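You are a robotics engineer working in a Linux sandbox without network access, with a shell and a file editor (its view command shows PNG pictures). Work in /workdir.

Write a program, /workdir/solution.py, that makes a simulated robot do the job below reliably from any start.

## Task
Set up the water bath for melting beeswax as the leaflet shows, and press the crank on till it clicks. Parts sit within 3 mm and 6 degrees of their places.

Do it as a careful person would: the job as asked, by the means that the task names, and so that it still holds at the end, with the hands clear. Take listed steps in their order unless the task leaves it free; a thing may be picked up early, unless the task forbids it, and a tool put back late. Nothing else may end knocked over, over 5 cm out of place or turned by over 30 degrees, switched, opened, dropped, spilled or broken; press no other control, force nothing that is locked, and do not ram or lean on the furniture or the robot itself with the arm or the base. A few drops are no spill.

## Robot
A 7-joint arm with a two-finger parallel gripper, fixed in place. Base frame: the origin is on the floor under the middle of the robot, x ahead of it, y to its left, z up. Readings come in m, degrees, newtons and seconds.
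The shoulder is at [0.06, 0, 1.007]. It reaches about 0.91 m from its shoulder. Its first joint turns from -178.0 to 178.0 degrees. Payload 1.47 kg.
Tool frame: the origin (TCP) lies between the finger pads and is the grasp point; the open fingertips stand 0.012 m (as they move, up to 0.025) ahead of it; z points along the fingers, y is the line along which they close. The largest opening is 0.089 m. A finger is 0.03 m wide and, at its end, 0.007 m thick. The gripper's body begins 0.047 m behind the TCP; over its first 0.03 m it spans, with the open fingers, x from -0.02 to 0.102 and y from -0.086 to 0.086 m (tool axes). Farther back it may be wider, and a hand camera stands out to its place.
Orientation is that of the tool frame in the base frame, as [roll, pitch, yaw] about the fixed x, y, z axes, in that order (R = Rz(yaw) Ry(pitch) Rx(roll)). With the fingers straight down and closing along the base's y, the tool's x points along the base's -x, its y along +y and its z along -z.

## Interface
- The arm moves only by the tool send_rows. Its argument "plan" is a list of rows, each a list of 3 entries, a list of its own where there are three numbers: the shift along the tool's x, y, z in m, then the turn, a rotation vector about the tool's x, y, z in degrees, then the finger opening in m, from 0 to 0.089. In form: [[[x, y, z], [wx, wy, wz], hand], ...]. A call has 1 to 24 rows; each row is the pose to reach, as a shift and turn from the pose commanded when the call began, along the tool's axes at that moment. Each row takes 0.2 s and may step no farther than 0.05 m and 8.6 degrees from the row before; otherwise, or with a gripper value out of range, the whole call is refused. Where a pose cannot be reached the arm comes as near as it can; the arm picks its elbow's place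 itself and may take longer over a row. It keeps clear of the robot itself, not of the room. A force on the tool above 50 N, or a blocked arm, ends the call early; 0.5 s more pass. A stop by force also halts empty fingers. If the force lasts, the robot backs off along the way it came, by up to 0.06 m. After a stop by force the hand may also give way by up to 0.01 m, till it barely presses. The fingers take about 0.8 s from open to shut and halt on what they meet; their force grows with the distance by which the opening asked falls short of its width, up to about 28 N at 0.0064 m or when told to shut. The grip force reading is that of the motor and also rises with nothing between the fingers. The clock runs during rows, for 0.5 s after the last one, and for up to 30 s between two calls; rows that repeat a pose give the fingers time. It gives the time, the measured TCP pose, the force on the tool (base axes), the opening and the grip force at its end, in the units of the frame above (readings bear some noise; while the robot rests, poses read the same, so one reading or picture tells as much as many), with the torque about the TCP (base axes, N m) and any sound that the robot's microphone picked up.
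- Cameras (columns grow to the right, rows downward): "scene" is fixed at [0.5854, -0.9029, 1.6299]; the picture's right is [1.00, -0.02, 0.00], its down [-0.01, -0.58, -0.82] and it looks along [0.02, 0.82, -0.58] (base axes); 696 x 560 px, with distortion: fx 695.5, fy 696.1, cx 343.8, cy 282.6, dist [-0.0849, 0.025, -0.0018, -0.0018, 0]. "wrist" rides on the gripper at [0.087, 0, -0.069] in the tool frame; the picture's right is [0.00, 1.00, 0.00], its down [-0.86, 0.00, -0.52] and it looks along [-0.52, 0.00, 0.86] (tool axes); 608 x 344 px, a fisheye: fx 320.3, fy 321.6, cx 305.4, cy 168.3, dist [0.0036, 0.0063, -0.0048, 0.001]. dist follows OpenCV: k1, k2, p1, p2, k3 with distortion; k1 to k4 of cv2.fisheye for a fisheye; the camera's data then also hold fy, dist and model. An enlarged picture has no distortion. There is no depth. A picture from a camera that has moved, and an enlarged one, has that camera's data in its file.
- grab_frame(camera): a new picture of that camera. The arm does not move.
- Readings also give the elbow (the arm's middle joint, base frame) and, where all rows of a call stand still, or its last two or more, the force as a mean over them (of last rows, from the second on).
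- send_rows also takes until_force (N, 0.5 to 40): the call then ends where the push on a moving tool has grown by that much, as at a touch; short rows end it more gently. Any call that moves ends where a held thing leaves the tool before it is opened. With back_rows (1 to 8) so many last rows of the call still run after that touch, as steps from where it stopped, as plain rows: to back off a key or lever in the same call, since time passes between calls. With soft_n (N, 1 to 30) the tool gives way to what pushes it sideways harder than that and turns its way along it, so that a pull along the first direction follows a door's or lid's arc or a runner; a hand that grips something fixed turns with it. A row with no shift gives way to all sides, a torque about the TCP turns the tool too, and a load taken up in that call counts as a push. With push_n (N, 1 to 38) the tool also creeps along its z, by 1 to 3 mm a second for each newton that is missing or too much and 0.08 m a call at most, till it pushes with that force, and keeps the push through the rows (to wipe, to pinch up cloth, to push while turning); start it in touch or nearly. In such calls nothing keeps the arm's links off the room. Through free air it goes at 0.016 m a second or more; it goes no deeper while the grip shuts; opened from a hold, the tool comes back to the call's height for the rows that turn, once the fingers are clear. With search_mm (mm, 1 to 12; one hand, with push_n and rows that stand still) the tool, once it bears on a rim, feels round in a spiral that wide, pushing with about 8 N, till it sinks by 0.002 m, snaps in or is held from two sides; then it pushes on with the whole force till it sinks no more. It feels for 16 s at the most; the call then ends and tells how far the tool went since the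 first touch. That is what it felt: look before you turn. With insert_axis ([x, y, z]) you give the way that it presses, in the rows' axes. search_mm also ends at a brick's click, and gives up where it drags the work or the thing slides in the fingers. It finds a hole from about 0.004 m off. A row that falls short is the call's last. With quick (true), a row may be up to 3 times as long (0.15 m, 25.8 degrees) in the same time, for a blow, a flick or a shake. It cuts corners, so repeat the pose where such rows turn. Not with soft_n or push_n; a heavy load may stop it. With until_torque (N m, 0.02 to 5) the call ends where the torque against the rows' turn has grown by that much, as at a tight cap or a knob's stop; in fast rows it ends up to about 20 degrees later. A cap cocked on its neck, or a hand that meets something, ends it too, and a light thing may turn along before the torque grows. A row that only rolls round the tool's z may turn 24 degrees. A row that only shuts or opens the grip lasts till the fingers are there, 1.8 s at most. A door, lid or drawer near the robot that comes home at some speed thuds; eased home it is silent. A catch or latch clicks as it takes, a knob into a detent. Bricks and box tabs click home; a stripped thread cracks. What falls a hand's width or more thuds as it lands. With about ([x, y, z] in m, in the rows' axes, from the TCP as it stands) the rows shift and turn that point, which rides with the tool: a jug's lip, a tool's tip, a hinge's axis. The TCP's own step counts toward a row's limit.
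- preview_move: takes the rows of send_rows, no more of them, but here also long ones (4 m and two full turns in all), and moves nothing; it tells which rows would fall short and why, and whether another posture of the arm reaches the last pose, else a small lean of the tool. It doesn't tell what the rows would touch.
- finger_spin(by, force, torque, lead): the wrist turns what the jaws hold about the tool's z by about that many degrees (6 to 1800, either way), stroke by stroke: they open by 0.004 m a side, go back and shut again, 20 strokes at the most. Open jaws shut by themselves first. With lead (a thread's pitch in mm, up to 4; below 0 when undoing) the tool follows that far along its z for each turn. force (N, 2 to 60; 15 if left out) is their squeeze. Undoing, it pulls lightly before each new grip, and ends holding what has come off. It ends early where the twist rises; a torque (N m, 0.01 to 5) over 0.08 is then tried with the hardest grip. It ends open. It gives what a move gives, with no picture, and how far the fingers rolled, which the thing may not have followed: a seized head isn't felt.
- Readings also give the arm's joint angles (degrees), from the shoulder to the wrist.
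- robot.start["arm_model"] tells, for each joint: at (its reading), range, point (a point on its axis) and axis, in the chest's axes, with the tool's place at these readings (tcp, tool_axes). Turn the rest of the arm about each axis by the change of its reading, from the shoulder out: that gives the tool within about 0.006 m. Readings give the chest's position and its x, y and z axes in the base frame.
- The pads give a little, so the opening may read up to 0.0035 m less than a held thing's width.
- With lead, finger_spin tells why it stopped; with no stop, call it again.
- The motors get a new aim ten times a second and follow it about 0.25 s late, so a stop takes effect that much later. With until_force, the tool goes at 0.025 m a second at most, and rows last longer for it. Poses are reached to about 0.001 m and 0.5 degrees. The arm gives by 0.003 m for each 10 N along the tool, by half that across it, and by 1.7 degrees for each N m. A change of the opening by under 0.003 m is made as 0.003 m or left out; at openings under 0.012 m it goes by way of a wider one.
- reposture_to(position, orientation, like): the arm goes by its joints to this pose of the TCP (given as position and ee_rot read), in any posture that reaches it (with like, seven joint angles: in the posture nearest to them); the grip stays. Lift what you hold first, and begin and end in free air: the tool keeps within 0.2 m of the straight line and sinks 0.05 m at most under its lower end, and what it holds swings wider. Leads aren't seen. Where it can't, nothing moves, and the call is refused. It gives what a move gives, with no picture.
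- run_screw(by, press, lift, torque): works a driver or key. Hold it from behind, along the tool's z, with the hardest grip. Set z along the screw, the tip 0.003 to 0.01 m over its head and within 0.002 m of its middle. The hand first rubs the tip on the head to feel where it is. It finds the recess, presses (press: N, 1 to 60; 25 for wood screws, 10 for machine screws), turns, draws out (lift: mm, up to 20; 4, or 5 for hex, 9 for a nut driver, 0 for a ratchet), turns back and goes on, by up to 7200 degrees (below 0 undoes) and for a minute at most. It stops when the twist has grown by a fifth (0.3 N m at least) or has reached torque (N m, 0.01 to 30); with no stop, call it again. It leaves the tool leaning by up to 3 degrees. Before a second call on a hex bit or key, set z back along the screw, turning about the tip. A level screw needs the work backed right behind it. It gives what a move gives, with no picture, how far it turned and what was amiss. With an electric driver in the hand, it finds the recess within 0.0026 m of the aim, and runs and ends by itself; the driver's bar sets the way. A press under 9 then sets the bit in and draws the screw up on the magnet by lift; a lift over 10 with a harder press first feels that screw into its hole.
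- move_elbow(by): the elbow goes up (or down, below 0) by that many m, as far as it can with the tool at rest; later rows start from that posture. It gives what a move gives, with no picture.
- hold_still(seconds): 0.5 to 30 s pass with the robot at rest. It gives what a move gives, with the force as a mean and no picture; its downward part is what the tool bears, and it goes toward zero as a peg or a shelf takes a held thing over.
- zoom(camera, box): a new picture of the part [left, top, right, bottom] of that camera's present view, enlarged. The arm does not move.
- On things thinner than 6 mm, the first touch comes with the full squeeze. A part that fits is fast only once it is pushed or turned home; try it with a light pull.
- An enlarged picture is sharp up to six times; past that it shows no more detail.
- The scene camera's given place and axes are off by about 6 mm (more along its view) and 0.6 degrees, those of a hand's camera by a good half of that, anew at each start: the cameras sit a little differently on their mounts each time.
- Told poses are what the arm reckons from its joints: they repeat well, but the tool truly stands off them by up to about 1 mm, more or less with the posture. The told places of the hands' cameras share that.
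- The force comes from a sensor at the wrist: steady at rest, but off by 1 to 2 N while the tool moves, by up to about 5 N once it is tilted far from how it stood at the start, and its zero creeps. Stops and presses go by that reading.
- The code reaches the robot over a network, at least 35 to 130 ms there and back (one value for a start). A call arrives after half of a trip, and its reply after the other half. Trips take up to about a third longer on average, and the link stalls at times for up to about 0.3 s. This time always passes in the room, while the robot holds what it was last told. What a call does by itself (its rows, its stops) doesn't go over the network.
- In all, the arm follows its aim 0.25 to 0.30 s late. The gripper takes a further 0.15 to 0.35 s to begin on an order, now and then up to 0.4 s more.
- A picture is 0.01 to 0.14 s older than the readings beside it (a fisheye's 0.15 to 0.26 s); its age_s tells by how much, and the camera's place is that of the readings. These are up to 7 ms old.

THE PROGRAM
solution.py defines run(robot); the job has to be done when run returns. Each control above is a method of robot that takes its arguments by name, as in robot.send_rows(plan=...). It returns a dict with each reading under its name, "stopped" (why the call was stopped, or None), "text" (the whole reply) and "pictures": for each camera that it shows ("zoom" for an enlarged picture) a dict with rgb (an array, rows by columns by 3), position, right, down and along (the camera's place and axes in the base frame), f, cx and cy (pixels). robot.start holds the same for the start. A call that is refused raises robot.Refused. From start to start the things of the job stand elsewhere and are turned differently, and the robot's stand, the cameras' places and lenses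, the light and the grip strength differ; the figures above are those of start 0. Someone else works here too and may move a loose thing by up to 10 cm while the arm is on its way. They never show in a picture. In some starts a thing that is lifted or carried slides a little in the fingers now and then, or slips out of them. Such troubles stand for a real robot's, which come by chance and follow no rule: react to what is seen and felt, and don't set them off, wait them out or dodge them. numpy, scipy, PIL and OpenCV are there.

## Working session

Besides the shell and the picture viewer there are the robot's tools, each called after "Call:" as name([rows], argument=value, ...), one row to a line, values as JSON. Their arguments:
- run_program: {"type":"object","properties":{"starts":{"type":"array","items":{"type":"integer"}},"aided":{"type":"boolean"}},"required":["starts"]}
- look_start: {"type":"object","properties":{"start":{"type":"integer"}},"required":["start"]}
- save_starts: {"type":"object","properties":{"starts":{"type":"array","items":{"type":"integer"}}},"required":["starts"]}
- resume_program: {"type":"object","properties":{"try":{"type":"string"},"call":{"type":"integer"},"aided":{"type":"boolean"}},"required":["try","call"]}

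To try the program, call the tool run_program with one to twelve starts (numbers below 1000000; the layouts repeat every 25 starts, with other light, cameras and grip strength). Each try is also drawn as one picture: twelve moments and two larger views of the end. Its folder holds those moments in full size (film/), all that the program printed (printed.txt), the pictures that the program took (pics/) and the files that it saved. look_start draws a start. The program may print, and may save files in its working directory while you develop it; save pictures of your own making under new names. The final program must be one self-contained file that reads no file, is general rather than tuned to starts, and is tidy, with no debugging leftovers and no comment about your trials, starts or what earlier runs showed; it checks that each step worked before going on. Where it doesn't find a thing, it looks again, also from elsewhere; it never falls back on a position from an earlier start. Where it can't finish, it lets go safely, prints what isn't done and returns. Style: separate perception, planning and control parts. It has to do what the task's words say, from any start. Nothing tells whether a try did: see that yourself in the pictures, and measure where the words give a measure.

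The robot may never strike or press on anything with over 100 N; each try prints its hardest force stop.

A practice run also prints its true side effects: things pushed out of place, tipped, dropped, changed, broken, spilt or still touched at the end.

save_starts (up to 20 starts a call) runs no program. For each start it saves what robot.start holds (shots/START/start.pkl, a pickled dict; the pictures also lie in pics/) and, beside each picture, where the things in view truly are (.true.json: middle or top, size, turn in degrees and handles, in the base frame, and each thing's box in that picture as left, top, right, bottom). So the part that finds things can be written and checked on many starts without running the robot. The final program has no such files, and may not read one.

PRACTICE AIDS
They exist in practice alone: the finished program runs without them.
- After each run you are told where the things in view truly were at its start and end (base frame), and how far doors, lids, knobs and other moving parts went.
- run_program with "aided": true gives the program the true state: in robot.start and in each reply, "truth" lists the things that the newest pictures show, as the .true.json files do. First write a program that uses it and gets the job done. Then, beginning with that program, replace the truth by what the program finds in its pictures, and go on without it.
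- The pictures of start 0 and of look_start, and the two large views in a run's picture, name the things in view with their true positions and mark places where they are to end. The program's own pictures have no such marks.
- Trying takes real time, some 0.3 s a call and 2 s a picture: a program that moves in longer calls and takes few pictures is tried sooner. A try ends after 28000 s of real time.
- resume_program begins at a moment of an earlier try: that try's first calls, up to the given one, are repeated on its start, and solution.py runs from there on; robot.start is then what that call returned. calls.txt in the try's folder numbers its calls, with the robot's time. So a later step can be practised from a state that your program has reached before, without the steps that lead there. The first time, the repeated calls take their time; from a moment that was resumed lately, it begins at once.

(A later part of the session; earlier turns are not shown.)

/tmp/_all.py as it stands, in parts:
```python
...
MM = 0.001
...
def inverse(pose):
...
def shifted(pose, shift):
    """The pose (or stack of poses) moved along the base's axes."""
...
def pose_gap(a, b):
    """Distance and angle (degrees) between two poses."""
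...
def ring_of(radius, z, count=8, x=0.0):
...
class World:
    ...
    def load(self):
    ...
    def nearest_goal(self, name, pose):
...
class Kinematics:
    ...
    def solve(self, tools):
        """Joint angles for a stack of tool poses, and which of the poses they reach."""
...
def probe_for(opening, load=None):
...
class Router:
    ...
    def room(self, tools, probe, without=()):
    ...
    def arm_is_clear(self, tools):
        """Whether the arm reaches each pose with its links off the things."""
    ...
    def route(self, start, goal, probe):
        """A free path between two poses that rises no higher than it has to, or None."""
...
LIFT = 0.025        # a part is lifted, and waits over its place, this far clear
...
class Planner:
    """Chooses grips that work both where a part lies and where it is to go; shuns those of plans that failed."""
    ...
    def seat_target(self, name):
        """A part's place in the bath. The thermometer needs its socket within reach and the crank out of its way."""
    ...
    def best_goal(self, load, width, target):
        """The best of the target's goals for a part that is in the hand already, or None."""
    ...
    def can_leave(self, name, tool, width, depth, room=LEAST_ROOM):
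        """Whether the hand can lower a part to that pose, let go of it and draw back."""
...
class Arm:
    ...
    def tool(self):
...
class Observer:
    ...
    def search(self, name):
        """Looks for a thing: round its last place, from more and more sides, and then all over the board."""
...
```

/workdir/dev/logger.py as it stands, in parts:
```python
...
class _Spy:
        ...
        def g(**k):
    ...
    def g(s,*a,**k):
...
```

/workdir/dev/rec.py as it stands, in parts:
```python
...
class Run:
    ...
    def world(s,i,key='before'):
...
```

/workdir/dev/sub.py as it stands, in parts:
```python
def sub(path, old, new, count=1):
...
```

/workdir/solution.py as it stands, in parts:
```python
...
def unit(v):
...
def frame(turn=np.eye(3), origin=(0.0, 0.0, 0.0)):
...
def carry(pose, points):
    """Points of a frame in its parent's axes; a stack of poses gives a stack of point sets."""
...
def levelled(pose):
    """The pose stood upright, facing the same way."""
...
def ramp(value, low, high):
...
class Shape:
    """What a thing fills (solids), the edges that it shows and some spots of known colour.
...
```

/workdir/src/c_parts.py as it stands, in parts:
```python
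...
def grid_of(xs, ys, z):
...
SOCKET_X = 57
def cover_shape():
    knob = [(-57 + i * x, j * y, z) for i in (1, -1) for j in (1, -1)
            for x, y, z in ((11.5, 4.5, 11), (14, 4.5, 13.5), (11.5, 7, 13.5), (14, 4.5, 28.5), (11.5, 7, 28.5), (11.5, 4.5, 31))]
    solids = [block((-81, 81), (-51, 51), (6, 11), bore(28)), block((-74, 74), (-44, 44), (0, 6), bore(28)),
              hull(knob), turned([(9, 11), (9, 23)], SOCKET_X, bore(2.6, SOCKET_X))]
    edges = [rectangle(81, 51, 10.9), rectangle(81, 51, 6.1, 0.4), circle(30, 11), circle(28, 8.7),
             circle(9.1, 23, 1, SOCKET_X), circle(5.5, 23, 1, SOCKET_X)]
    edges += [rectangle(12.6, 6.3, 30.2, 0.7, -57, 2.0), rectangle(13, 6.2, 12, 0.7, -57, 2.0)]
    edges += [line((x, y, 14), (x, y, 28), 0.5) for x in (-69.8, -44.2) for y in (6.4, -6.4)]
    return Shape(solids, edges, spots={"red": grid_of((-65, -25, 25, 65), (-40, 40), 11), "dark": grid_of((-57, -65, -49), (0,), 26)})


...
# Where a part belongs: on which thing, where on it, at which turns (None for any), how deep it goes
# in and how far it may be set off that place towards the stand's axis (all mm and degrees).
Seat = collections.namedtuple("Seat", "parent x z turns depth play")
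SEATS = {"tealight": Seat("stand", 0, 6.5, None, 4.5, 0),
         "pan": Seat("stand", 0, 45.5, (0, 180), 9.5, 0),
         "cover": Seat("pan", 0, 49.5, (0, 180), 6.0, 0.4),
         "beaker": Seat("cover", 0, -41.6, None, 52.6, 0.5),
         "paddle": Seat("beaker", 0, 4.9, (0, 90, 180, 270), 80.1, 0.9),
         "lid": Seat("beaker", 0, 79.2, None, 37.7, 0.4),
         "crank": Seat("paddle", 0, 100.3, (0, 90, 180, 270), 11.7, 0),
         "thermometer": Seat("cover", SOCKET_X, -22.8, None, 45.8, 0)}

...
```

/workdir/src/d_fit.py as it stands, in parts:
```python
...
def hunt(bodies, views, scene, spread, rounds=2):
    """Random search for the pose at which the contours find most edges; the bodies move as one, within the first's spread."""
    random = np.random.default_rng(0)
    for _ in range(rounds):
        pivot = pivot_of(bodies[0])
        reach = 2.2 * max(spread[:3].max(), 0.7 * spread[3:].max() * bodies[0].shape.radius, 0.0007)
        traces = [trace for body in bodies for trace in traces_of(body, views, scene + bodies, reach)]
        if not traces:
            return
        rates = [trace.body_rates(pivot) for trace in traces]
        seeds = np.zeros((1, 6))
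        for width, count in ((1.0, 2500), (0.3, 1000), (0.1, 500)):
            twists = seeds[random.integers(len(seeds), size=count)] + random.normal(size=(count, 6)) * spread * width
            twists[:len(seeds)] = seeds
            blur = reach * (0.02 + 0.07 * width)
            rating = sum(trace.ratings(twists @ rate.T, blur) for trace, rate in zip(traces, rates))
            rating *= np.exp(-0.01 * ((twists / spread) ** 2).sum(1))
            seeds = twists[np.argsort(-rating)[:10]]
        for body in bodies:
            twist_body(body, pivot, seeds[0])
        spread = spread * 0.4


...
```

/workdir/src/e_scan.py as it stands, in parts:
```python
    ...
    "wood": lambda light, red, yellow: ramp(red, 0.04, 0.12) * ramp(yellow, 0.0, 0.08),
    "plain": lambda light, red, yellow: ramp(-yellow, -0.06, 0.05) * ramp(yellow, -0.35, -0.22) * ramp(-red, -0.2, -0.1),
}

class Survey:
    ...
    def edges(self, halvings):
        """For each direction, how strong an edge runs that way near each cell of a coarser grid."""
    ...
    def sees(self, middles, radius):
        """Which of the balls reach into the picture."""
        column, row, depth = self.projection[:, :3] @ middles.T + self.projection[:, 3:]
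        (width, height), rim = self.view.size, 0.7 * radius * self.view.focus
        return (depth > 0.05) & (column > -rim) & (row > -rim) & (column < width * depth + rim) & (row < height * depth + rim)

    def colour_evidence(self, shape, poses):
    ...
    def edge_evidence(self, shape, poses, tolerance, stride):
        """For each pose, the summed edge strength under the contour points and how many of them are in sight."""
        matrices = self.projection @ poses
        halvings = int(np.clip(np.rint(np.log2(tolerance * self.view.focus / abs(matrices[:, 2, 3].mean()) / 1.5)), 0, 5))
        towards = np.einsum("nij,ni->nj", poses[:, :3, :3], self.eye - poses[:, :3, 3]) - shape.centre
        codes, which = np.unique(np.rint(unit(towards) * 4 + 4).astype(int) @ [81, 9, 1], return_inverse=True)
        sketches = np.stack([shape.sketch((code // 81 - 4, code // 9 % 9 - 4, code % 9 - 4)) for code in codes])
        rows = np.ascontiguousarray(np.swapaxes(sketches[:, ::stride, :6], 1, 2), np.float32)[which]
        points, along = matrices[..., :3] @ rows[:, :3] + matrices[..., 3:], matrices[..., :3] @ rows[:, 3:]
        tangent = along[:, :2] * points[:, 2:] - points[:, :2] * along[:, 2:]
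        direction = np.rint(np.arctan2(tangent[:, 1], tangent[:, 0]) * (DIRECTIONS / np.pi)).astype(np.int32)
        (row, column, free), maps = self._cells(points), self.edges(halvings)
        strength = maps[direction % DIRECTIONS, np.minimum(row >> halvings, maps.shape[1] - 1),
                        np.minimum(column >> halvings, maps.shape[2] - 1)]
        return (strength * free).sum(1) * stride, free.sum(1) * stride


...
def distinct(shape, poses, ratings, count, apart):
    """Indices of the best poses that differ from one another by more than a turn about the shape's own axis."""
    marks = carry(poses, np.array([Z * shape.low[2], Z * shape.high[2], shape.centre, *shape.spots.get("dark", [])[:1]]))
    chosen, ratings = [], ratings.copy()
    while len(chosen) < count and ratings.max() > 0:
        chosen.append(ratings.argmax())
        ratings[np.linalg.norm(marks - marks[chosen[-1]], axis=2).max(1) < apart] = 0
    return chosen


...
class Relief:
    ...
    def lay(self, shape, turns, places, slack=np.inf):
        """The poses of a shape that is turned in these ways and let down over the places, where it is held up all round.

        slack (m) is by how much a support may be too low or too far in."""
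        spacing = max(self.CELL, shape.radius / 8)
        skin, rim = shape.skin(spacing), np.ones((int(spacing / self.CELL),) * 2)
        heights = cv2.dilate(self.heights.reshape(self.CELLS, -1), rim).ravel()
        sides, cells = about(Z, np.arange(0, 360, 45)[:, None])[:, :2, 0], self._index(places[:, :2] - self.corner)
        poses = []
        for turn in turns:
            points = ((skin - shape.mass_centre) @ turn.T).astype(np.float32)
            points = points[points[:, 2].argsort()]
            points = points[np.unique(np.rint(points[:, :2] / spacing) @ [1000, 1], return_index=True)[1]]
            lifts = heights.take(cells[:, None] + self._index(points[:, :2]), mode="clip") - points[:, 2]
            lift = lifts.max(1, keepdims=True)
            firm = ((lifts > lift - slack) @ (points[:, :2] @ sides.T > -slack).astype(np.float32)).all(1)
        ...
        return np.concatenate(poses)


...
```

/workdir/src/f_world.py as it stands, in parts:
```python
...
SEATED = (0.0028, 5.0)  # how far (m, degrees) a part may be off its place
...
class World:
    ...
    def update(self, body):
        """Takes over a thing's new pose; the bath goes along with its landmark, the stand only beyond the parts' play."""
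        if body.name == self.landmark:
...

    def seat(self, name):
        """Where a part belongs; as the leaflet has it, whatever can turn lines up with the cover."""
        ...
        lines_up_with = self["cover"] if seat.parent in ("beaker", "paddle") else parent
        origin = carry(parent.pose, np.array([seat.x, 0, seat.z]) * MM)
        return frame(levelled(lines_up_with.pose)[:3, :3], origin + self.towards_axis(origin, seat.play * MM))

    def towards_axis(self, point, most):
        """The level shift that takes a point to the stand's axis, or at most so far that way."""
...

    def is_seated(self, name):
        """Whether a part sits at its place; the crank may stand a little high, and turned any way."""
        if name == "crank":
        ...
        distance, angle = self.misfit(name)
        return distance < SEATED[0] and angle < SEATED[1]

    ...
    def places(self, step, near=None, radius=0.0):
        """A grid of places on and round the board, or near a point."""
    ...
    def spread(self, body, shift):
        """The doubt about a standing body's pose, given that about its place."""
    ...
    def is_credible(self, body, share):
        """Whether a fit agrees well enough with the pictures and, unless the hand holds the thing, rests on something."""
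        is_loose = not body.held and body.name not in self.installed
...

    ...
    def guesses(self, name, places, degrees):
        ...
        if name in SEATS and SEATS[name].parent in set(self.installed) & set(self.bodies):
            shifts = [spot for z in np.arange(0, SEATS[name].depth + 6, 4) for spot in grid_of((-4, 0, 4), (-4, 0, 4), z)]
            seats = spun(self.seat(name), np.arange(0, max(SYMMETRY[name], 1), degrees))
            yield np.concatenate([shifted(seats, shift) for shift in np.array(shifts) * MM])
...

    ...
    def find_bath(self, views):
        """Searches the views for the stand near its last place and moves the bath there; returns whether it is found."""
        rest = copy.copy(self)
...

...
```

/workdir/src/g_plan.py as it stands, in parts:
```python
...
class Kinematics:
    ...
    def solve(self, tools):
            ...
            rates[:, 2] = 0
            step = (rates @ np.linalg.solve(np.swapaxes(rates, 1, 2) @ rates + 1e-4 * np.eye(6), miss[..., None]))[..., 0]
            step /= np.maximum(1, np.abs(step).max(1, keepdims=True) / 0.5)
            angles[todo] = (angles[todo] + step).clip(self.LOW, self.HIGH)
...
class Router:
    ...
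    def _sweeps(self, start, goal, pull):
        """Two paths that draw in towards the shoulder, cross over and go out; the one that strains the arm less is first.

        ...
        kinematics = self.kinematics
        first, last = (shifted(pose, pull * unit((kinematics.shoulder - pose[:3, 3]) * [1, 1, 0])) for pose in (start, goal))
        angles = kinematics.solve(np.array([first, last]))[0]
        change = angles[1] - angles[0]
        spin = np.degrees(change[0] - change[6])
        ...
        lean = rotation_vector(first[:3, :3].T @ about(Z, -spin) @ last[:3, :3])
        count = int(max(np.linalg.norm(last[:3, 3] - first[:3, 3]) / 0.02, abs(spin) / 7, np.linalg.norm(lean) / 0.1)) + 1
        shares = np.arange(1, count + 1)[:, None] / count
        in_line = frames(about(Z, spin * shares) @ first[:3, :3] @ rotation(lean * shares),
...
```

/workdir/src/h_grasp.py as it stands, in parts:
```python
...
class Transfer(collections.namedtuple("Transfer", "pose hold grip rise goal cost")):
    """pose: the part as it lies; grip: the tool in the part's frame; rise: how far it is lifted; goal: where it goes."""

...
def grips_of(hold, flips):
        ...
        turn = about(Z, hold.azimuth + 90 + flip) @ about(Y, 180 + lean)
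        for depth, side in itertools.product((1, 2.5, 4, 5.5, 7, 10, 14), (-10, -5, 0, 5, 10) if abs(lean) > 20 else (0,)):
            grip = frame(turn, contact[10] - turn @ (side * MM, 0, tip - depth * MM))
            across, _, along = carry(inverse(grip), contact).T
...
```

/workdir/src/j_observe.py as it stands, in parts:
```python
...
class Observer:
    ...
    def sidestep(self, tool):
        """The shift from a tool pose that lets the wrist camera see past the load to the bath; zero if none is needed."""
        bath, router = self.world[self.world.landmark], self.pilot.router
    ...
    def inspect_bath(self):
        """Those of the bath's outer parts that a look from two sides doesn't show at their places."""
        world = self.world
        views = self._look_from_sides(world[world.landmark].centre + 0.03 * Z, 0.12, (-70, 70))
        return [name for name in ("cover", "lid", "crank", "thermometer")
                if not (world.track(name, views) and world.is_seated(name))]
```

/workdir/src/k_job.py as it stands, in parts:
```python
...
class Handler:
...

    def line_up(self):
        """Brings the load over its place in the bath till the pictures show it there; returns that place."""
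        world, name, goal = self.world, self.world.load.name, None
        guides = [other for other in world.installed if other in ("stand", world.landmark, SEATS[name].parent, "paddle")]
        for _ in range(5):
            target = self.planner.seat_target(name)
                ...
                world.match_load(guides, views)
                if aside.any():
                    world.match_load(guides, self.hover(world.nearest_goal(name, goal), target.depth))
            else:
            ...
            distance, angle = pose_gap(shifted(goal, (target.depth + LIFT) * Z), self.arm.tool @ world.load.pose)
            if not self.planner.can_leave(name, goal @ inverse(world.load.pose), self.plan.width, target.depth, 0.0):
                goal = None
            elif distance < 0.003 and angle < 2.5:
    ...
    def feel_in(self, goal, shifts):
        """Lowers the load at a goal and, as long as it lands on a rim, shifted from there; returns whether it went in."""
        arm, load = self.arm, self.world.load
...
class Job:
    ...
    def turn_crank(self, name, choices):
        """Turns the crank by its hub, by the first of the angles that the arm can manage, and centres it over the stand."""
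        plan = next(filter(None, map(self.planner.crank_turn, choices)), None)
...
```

```bash
cd /workdir && for s in 27 1002; do grep "plan cover\|track cover(held)" runs/018_start$s/log.txt | cut -c1-150; done; grep -h "plan cover" runs/01[478]*/log.txt | cut -d' ' -f4-12 | sort | uniq -c | head -40; grep -h "(held) True" runs/01[478]*/log.txt | python3 -c "
import sys,re,numpy as np
for l in sys.stdin:
    m=re.search(r'track (\w+)\(held\) True d(\[.*?\]) r(\[.*?\])',l)
    d,r=np.linalg.norm(eval(m[2])),np.linalg.norm(eval(m[3]))
    if r>5 or d>4: print(m[1],round(d,1),round(r,1),end='; ')
"
```

```text
[26] plan cover direct=True lean 45/45 w28 cost 3.3 grip [-57.0, -6.6, 42.2] 1.4s
[28] track cover(held) True d[0.3, -0.8, -0.1] r[0.0, 0.0, 0.2] agree [0.77, 0.74] vs truth [0.4, -0.9, 0.7] tilt 0.2/0 0.4s
[29] track cover(held) True d[-10.2, -5.8, 11.8] r[8.1, 0.7, 6.9] agree [0.74, 0.75] vs truth [0.3, -0.7, 0.7] tilt 10.7/11 0.5s
[32] track cover(held) True d[0.2, 0.1, -0.1] r[-0.0, 0.2, 0.0] agree [0.75, 0.73] vs truth [0.3, -0.6, 0.7] tilt 45.1/45 0.5s
[33] track cover(held) True d[-0.1, 0.1, 0.1] r[0.1, 0.1, -0.0] agree [0.77, 0.77] vs truth [-0.1, -0.5, 0.8] tilt 0.1/0 0.5s
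[35] plan cover direct=True lean 45/45 w28 cost 3.3 grip [-57.0, -6.6, 42.2] 0.7s
[37] track cover(held) True d[0.4, -1.0, -0.0] r[-0.0, 0.0, 0.1] agree [0.78, 0.78] vs truth [0.1, -0.9, 1.2] tilt 0.2/0 0.5s
[38] track cover(held) True d[0.0, -0.1, 0.0] r[-0.2, -0.2, -0.2] agree [0.75, 0.74] vs truth [0.5, -0.7, 0.8] tilt 0.3/0 0.5s
[41] track cover(held) True d[-0.2, -0.0, 0.1] r[-0.1, 0.0, 0.0] agree [0.78, 0.72] vs truth [0.7, -0.0, 1.0] tilt 0.3/0 0.5s
[28] plan cover direct=True lean 45/45 w28 cost 3.2 grip [-57.0, -6.6, 42.2] 1.2s
[30] track cover(held) True d[-0.5, -0.4, -0.0] r[-0.3, -0.4, -0.1] agree [0.77, 0.83] vs truth [0.5, 0.3, -0.6] tilt 0.4/0 0.3s
[31] track cover(held) True d[-3.0, -0.7, 5.5] r[0.5, 2.9, -0.1] agree [0.71, 0.54] vs truth [0.8, 0.7, -1.0] tilt 2.9/3 0.4s
[34] track cover(held) True d[0.1, 0.1, -0.3] r[0.1, -0.4, 0.1] agree [0.79, 0.7] vs truth [0.5, 0.5, -0.2] tilt 42.9/43 0.3s
[35] track cover(held) True d[-0.5, 0.2, 0.5] r[-0.1, 0.1, -0.2] agree [0.79, 0.85] vs truth [0.5, 0.2, -0.2] tilt 0.1/0 0.4s
[37] plan cover direct=True lean 45/45 w28 cost 3.2 grip [-57.0, -6.6, 42.2] 0.6s
[39] track cover(held) True d[0.0, -0.3, 0.3] r[-0.2, -0.3, -0.0] agree [0.78, 0.85] vs truth [0.5, 0.7, -0.2] tilt 0.3/0 0.4s
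[40] track cover(held) True d[0.2, -0.4, -0.4] r[-0.2, -0.3, -0.0] agree [0.71, 0.57] vs truth [-0.0, 0.3, -0.2] tilt 0.5/0 0.4s
[43] track cover(held) True d[-0.5, 0.1, -0.1] r[-0.1, 0.4, -0.2] agree [0.77, 0.58] vs truth [0.7, 0.6, -0.3] tilt 0.3/0 0.4s
      2 direct=False lean 15/15 w14 cost 2.7 grip [-62.4, 0.0,
      2 direct=False lean 15/15 w28 cost 3.4 grip [-57.0, 5.4,
      1 direct=True lean 0/0 w28 cost 0.4 grip [-57.0, -0.0,
      2 direct=True lean 0/0 w28 cost 0.4 grip [-57.0, 0.0,
      2 direct=True lean 0/0 w28 cost 0.6 grip [-57.0, -0.0,
      2 direct=True lean 15/15 w14 cost 1.0 grip [-51.6, -0.0,
      1 direct=True lean 15/15 w14 cost 6.0 grip [-62.4, 0.0,
      1 direct=True lean 15/15 w28 cost 0.9 grip [-57.0, 5.4,
      1 direct=True lean 15/15 w28 cost 4.5 grip [-57.0, 5.4,
      1 direct=True lean 22/22 w14 cost 3.8 grip [-60.4, 0.0,
      2 direct=True lean 30/30 w14 cost 1.7 grip [-55.9, -0.0,
      2 direct=True lean 30/30 w18 cost 3.1 grip [57.0, 2.6,
      1 direct=True lean 30/30 w28 cost 1.8 grip [-57.0, 6.1,
      2 direct=True lean 38/38 w18 cost 4.5 grip [54.1, -5.0,
      2 direct=True lean 45/45 w18 cost 5.8 grip [57.0, 8.8,
      3 direct=True lean 45/45 w28 cost 3.2 grip [-57.0, -6.6,
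      2 direct=True lean 45/45 w28 cost 3.3 grip [-57.0, -6.6,
paddle 4.8 0.6; thermometer 4.1 1.1; thermometer 11.0 4.4; cover 7.8 3.6; paddle 5.7 6.0; paddle 1.9 5.3; crank 1.0 5.0; crank 5.2 1.8; pan 4.9 1.2; cover 10.3 10.7; paddle 0.4 5.1; cover 4.3 3.9; cover 6.3 2.9; thermometer 13.6 9.1; cover 16.6 10.7; thermometer 4.0 3.6; pan 8.0 5.8; 
```

```bash
cd /workdir && sed -n 1,40p dev/rec.py | cut -c1-220; grep -A12 "^\[31\] track cover" runs/018_start1002/log.txt | cut -c1-200
```

```text
exec(open('/workdir/dev/lib.py').read())
import types
class Run:
    def __init__(s,d):
        s.d='/workdir/runs/'+d; D=pickle.load(open(s.d+'/rec.pkl','rb')); s.rec=D['rec']; s.start=st=D['start']
        s.eyes=types.SimpleNamespace(wrist=Camera('wrist',st['pictures']['wrist'],doubt(0.004,0.4),doubt(0.0003,0.03)),scene=Camera('scene',st['pictures']['scene'],doubt(0.008,0.7),doubt(0.001,0.01)))
        s.kin=Kinematics(st)
        calls=[int(l.split()[0]) for l in open(s.d+'/calls.txt') if l.strip().endswith('zoom')]; s.files=dict(zip(calls,sorted(glob.glob(s.d+'/pics/*_zoom.png'),key=lambda f:int(f.split('/')[-1].split('_')[0]))))
    def rgb(s,call): return np.ascontiguousarray(cv2.imread(s.files[call])[...,::-1])
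    def views(s,i):
        out=[]
        for e in s.rec[i]['views']:
            v=View.__new__(View); v.__dict__.update({k:x for k,x in e.items() if k not in('error','beige')}); v.camera=getattr(s.eyes,e['camera']); v.camera.error=e['error']; v.camera.beige=e['beige']
            v.rgb=s.rgb(e['call']); v._levels={}; v._oriented=None; v.hand=[hand_body(v.opening)]+[CAMERA_BODY]*(e['camera']!='wrist'); out.append(v)
        return out
    def world(s,i,key='before'):
        st=s.rec[i].get(key) or s.rec[i]['before']; w=World(); w.table=st['table']; w.installed=list(st['installed'])
        for n,(p,h) in st['bodies'].items():
            if n in SHAPES: w.add(Body(n,SHAPES[n],p.copy(),h))
        return w
    def ims(s,i,key='after',names=None):
        w=s.world(i,key); n=s.rec[i]['name']
        names=names or [n]+list(s.rec[i].get('names',[]))
        return [overlay(v,[w[k] for k in names if k in w.bodies],list(w.bodies.values())) for v in s.views(i)]
if __name__=='__main__':
    ims=[]
    for a in sys.argv[1:]:
        d,ii=a.split(':'); R=Run(d)
        for i in ii.split(','): ims+=R.ims(int(i))
    mont(ims,min(4,len(ims)),'/workdir/pics/a.png',400 if len(ims)>2 else 600)
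[31] track cover(held) True d[-3.0, -0.7, 5.5] r[0.5, 2.9, -0.1] agree [0.71, 0.54] vs truth [0.8, 0.7, -1.0] tilt 2.9/3 0.4s
[32] track pan True d[0.1, -0.9, 0.6] r[0.0, 0.0, 0.1] agree [0.77, 0.51] vs truth [1.2, -0.2, -0.7] tilt 0.5/0 0.2s
[33] match cover d[0.4, 0.1, 0.1] r[0.1, 0.0, 0.2] [0.75, 0.62] stand d[-0.2, -0.0, 0.0] r[-0.0, -0.0, -0.0] [0.54, 0.4] pan d[-0.0, -0.0, 0.1] r[-0.0, 0.0, -0.0] [0.78, 0.4] slip [[0.0, -0.1, 0.1], [
  #113 move t160 n0 {'by': 0.3} [693.6, -320.2, 937.2] F [0.1, -2.8, -1.6] w 28.0 q [0, 48, -25, 66, -29, 62, 93] out of reach, approached as far as the arm can: row 1
  #114 send t162 n10  [573.1, -259.0, 1072.1] F [0.3, -2.9, -1.4] w 28.0 q [14, 13, -28, 95, -41, 71, 96] 
      lag [-0.5, 0.5, 0.4] 0.0
  #115 repo t165 n0  [431.1, -196.2, 1100.1] F [0.2, -0.2, -0.5] w 28.0 q [-28, -11, 0, 107, 0, 84, 0] 
!! Trouble there is no free way for the hand
      rest [0.0, -0.2, 0.0] 0.1 F [0.0, -0.3, -0.6]
[34] track cover(held) True d[0.1, 0.1, -0.3] r[0.1, -0.4, 0.1] agree [0.79, 0.7] vs truth [0.5, 0.5, -0.2] tilt 42.9/43 0.3s
  #119 send t174 n17  [654.0, -520.7, 822.3] F [-1.0, 0.9, -2.4] w 28.0 q [-53, 59, 12, 63, 38, 33, -78] 
      lag [-0.0, 0.3, -0.9] 0.24
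      rest [0.2, 0.3, -0.4] 0.22 F [-0.8, 0.7, -2.3]
```

```bash
cd /workdir && cat > dev/t18.py <<'E'
exec(open('/workdir/dev/rec.py').read().split("if __name__")[0])
for d,i in (('018_start1002',33),('018_start27',31)):
    R=Run(d); w=R.world(i,'after'); P=Planner(R.kin,w); tool=R.rec[i]['views'][0]['tool']
    T=P.seat_target('cover'); g=w.nearest_goal('cover',tool@w.load.pose)
    goal=shifted(g@inverse(w.load.pose),(T.depth+LIFT)*Z)
    print(d,pose_gap(tool,goal),np.degrees(R.kin.solve(np.array([tool,goal]))[0]).round(),R.kin.solve(np.array([tool,goal]))[1],P.router.arm_is_clear(np.array([tool,goal])))
    print(' can_leave',P.can_leave('cover',g@inverse(w.load.pose),0.028,T.depth,0.0),'best',P.best_goal(w.load,0.028,T) is not None and pose_gap(P.best_goal(w.load,0.028,T),g))
    pr=probe_for(0.028,w.load); print(' room',P.router.room(np.array([tool,goal]),pr),P.router.route(tool,goal,pr) is not None)
    for s in np.array(ring_of(45,20))*MM:
        t=shifted(goal,s); print('  ',s.round(3),P.router.arm_is_clear(t[None]),P.router.route(tool,t,pr) is not None)
E
python3 dev/t18.py
```

```text
018_start1002 (0.04738971421363722, 2.99486799308258) [[-14.  46.   0.  65. -49.  70. 101.]
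 [-16.  63.   0.  39. -43.  76.  90.]] [ True False] [ True False]
 can_leave False best False
 room [0.026  0.0248] False
   [0.045 0.    0.02 ] [False] False
   [0.032 0.032 0.02 ] [False] False
   [0.    0.045 0.02 ] [ True] True
   [-0.032  0.032  0.02 ] [ True] True
   [-0.045  0.     0.02 ] [ True] True
   [-0.032 -0.032  0.02 ] [ True] True
   [-0.    -0.045  0.02 ] [False] False
   [ 0.032 -0.032  0.02 ] [False] False
018_start27 (0.05126423899978959, 10.782468779715268) [[-14.  47.   0.  64. -48.  70. 100.]
 [-15.  66.   0.  39. -45.  91.  80.]] [ True False] [ True False]
 can_leave False best False
 room [0.0175 0.025 ] False
   [0.045 0.    0.02 ] [False] False
   [0.032 0.032 0.02 ] [False] False
   [0.    0.045 0.02 ] [False] False
   [-0.032  0.032  0.02 ] [False] False
   [-0.045  0.     0.02 ] [ True] True
   [-0.032 -0.032  0.02 ] [False] False
   [-0.    -0.045  0.02 ] [False] False
   [ 0.032 -0.032  0.02 ] [False] False
```

```bash
cd /workdir && cp -r src /tmp/src_018 && python3 - <<'E'
exec(open('dev/sub.py').read())
K='src/k_job.py'; F='src/f_world.py'; C='src/c_parts.py'; J='src/j_observe.py'
sub(K,'''        guides = [other for other in world.installed if other in ("stand", world.landmark, SEATS[name].parent, "paddle")]
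''','''        telling = ("stand", world.landmark, SEATS[name].parent, "paddle")
        guides = [other for other in world.installed if other in telling]
''')
sub(K,'''                if aside.any():
                    world.match_load''','''                if aside.any() and self.can_leave(world.nearest_goal(name, goal), target.depth):
                    world.match_load''')
sub(K,'''            if not self.planner.can_leave(name, goal @ inverse(world.load.pose), self.plan.width, target.depth, 0.0):
''','''            if not self.can_leave(goal, target.depth):
''')
sub(K,'''    def line_up(self):
''','''    def can_leave(self, goal, depth):
        load = self.world.load
        return self.planner.can_leave(load.name, goal @ inverse(load.pose), self.plan.width, depth, 0.0)

    def line_up(self):
''')
sub(K,'"""Lowers the load at a goal and, as long as it lands on a rim, shifted from there; returns whether it went in."""','"""Lowers the load at a goal and, while it lands on a rim, shifted from there; returns whether it went in."""')
sub(K,'"""Turns the crank by its hub, by the first of the angles that the arm can manage, and centres it over the stand."""','"""Turns the crank by its hub, by the first of the angles that the arm can manage, and centres it."""')
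sub(F,'''        origin = carry(parent.pose, np.array([seat.x, 0, seat.z]) * MM)
        return frame(levelled(lines_up_with.pose)[:3, :3], origin + self.towards_axis(origin, seat.play * MM))
''','''        on_axis, origin = carry(parent.pose, np.array([(0, 0, seat.z), (seat.x, 0, seat.z)]) * MM)
        return frame(levelled(lines_up_with.pose)[:3, :3], origin + self.towards_axis(on_axis, seat.play * MM))
''')
sub(C,'Seat("cover", SOCKET_X, -22.8, None, 45.8, 0)','Seat("cover", SOCKET_X, -22.8, None, 45.8, 0.5)')
sub(C,'''# in and how far it may be set off that place towards the stand's axis (all mm and degrees).''','''# in and how far it may be set off that place to centre the bath on the stand (all mm and degrees).''')
sub(F,'''    def is_seated(self, name):
''','''    def is_seated(self, name, slack=0.0):
''')
sub(F,"return distance < SEATED[0] and angle","return distance < SEATED[0] + slack and angle")
sub(J,'''        """Those of the bath's outer parts that a look from two sides doesn't show at their places."""
''','''        """Those of the bath's outer parts that a look from two sides doesn't show at their places.

        The parts that they sit on are hidden by now, so their places are known less well."""
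''')
sub(J,"world.is_seated(name))]","world.is_seated(name, slack=0.002))]")
# long lines
sub(C,'''            for x, y, z in ((11.5, 4.5, 11), (14, 4.5, 13.5), (11.5, 7, 13.5), (14, 4.5, 28.5), (11.5, 7, 28.5), (11.5, 4.5, 31))]
''','''            for x, y, z in ((11.5, 4.5, 11), (14, 4.5, 13.5), (11.5, 7, 13.5),
                            (14, 4.5, 28.5), (11.5, 7, 28.5), (11.5, 4.5, 31))]
''')
sub(C,'''    return Shape(solids, edges, spots={"red": grid_of((-65, -25, 25, 65), (-40, 40), 11), "dark": grid_of((-57, -65, -49), (0,), 26)})
''','''    spots = {"red": grid_of((-65, -25, 25, 65), (-40, 40), 11), "dark": grid_of((-57, -65, -49), (0,), 26)}
    return Shape(solids, edges, spots=spots)
''')
sub('src/d_fit.py','''"""Random search for the pose at which the contours find most edges; the bodies move as one, within the first's spread."""''','''"""Random search for the pose at which the contours find most edges.

    The bodies move as one, within the spread of the first."""''')
E_='src/e_scan.py'
sub(E_,'''    "plain": lambda light, red, yellow: ramp(-yellow, -0.06, 0.05) * ramp(yellow, -0.35, -0.22) * ramp(-red, -0.2, -0.1),
''','''    "plain": lambda light, red, yellow: (ramp(-yellow, -0.06, 0.05) * ramp(yellow, -0.35, -0.22)
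                                         * ramp(-red, -0.2, -0.1)),
''')
sub(E_,'''        return (depth > 0.05) & (column > -rim) & (row > -rim) & (column < width * depth + rim) & (row < height * depth + rim)
''','''        return ((depth > 0.05) & (column > -rim) & (row > -rim)
                & (column < width * depth + rim) & (row < height * depth + rim))
''')
sub(E_,'''        halvings = int(np.clip(np.rint(np.log2(tolerance * self.view.focus / abs(matrices[:, 2, 3].mean()) / 1.5)), 0, 5))
''','''        blur_pixels = tolerance * self.view.focus / abs(matrices[:, 2, 3].mean())
        halvings = int(np.clip(np.rint(np.log2(blur_pixels / 1.5)), 0, 5))
''')
sub(E_,'''    marks = carry(poses, np.array([Z * shape.low[2], Z * shape.high[2], shape.centre, *shape.spots.get("dark", [])[:1]]))
''','''    points = [Z * shape.low[2], Z * shape.high[2], shape.centre, *shape.spots.get("dark", [])[:1]]
    marks = carry(poses, np.array(points))
''')
sub(E_,'"""The poses of a shape that is turned in these ways and let down over the places, where it is held up all round.','"""The poses of a shape, turned in these ways and let down over the places, where it is held up all round.')
sub(F,'''"""Takes over a thing's new pose; the bath goes along with its landmark, the stand only beyond the parts' play."""''','''"""Takes over a thing's new pose; the bath goes along with its landmark, the stand only beyond the play."""''')
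sub(F,'"""Whether a fit agrees well enough with the pictures and, unless the hand holds the thing, rests on something."""','"""Whether a fit agrees well enough with the pictures and, if the thing is loose, rests on something."""')
sub(F,'''            shifts = [spot for z in np.arange(0, SEATS[name].depth + 6, 4) for spot in grid_of((-4, 0, 4), (-4, 0, 4), z)]
''','''            heights = np.arange(0, SEATS[name].depth + 6, 4)
            shifts = [spot for z in heights for spot in grid_of((-4, 0, 4), (-4, 0, 4), z)]
''')
sub(F,'"""Searches the views for the stand near its last place and moves the bath there; returns whether it is found."""','"""Searches the views for the stand near its last place and moves the bath there; returns whether it could."""')
G='src/g_plan.py'
sub(G,'''            step = (rates @ np.linalg.solve(np.swapaxes(rates, 1, 2) @ rates + 1e-4 * np.eye(6), miss[..., None]))[..., 0]
''','''            damped = np.swapaxes(rates, 1, 2) @ rates + 1e-4 * np.eye(6)
            step = (rates @ np.linalg.solve(damped, miss[..., None]))[..., 0]
''')
sub(G,'"""Two paths that draw in towards the shoulder, cross over and go out; the one that strains the arm less is first.','"""Two paths that draw in towards the shoulder, cross over and go out; the less awkward one is first.')
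sub(G,'''        first, last = (shifted(pose, pull * unit((kinematics.shoulder - pose[:3, 3]) * [1, 1, 0])) for pose in (start, goal))
''','''        first, last = (shifted(pose, pull * unit((kinematics.shoulder - pose[:3, 3]) * [1, 1, 0]))
                       for pose in (start, goal))
''')
sub(G,'''        count = int(max(np.linalg.norm(last[:3, 3] - first[:3, 3]) / 0.02, abs(spin) / 7, np.linalg.norm(lean) / 0.1)) + 1
''','''        distance = np.linalg.norm(last[:3, 3] - first[:3, 3])
        count = int(max(distance / 0.02, abs(spin) / 7, np.linalg.norm(lean) / 0.1)) + 1
''')
H='src/h_grasp.py'
sub(H,'''"""pose: the part as it lies; grip: the tool in the part's frame; rise: how far it is lifted; goal: where it goes."""''','''"""pose: the part as it lies; grip: the tool in the part's frame; rise: its lift; goal: where it goes."""''')
sub(H,'''        for depth, side in itertools.product((1, 2.5, 4, 5.5, 7, 10, 14), (-10, -5, 0, 5, 10) if abs(lean) > 20 else (0,)):
''','''        sides = (-10, -5, 0, 5, 10) if abs(lean) > 20 else (0,)
        for depth, side in itertools.product((1, 2.5, 4, 5.5, 7, 10, 14), sides):
''')
sub(J,'"""The shift from a tool pose that lets the wrist camera see past the load to the bath; zero if none is needed."""','"""The shift from a tool pose that lets the wrist camera see past the load to the bath; zero if not needed."""')
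E
awk 'length>120{print FILENAME":"FNR}' src/*.py; sed -n 88,104p src/e_scan.py; sed -n 128,142p src/e_scan.py; ./build.sh; grep -n "#" solution.py | grep -v "=====" | cut -c1-150; grep -n "open(\|pickle\|truth\|print(" solution.py
```

```text
            if name in shape.facing:
                free &= ((poses[:, :3, :3] @ shape.facing[name]) * (self.eye - poses[:, :3, 3])).sum(1)[:, None] > 0
            fit += (self.colour(name)[row >> 1, column >> 1] * free).sum(1)
            count += free.sum(1)
        return fit, count

    def edge_evidence(self, shape, poses, tolerance, stride):
        """For each pose, the summed edge strength under the contour points and how many of them are in sight."""
        matrices = self.projection @ poses
        blur_pixels = tolerance * self.view.focus / abs(matrices[:, 2, 3].mean())
        halvings = int(np.clip(np.rint(np.log2(blur_pixels / 1.5)), 0, 5))
        towards = np.einsum("nij,ni->nj", poses[:, :3, :3], self.eye - poses[:, :3, 3]) - shape.centre
        codes, which = np.unique(np.rint(unit(towards) * 4 + 4).astype(int) @ [81, 9, 1], return_inverse=True)
        sketches = np.stack([shape.sketch((code // 81 - 4, code // 9 % 9 - 4, code % 9 - 4)) for code in codes])
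        rows = np.ascontiguousarray(np.swapaxes(sketches[:, ::stride, :6], 1, 2), np.float32)[which]
        points, along = matrices[..., :3] @ rows[:, :3] + matrices[..., 3:], matrices[..., :3] @ rows[:, 3:]
        tangent = along[:, :2] * points[:, 2:] - points[:, :2] * along[:, 2:]
            edges[:, seen] += survey.edge_evidence(shape, poses[seen], tolerance, stride)
    return edges[0] / (edges[1] + 30) * (0.5 + 0.5 * colour)


def distinct(shape, poses, ratings, count, apart):
    """Indices of the best poses that differ from one another by more than a turn about the shape's own axis."""
    points = [Z * shape.low[2], Z * shape.high[2], shape.centre, *shape.spots.get("dark", [])[:1]]
    marks = carry(poses, np.array(points))
    chosen, ratings = [], ratings.copy()
    while len(chosen) < count and ratings.max() > 0:
        chosen.append(ratings.argmax())
        ratings[np.linalg.norm(marks - marks[chosen[-1]], axis=2).max(1) < apart] = 0
    return chosen


2509 solution.py
21:# Geometry
164:# Shapes
474:# After how many degrees about its own z a thing looks the same again; 0 for round ones.
478:# Where a part belongs: on which thing, where on it, at which turns (None for any), how deep it goes
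479:# in and how far it may be set off that place to centre the bath on the stand (all mm and degrees).
490:# Where the pads may pinch a part: along an upright line at (x, y) from low to high, closing along
491:# the azimuth on that width (mm and degrees), and what speaks against it.
561:# Perception: pictures, and fitting shapes to their edges
885:# Perception: searching pictures for a thing whose pose is unknown
888:# How well a pixel fits a colour, from its brightness, redness and yellowness as against the board's.
1129:# Perception: what stands where
1134:SEATED = (0.0028, 5.0)  # how far (m, degrees) a part may be off its place
1135:PLAY = 0.004            # how far pan and cover can shift on the stand
1137:# The directions of a thing that usually point down while it lies on the board, where that isn't its foot.
1140:# Turned so, a thing shows nearly the same edges.
1143:# The least share of a thing's contours that has to lie on edges of the pictures.
1146:# How a held part may be off in the tool's axes: as it was gripped, and after a slide between the pads.
1440:# Planning: reach, room and routes
1625:# Planning: how to take a part and how to put it down
1628:APPROACH = 0.05     # the hand comes in and leaves along its fingers by this much
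1629:LIFT = 0.025        # a part is lifted, and waits over its place, this far clear
1632:AWKWARD = 6.0       # the cost from which on a transfer is worth avoiding
1643:# Poses that a part may go to, what speaks against each, and how deep it goes in there.
1864:# Control: moving the arm and taking pictures
1867:OVER_LOOSE_THINGS, HIGH_UP = 0.15, 0.28     # heights over the table
2047:    # Where the wrist camera surveys the board: x and y on it, the slant of the look and the roll of the hand.
2191:# Control: the job
2194:TOUCH = 3.5         # newtons
2195:HARD_PRESS = 40.0   # newtons
2502:                print(f"Not done: the {name} isn't seen at its place.")
2504:            print(f"Stopped, as {trouble}. Not done: {'; '.join(step[0] for step in todo) or 'the last look'}.")
```

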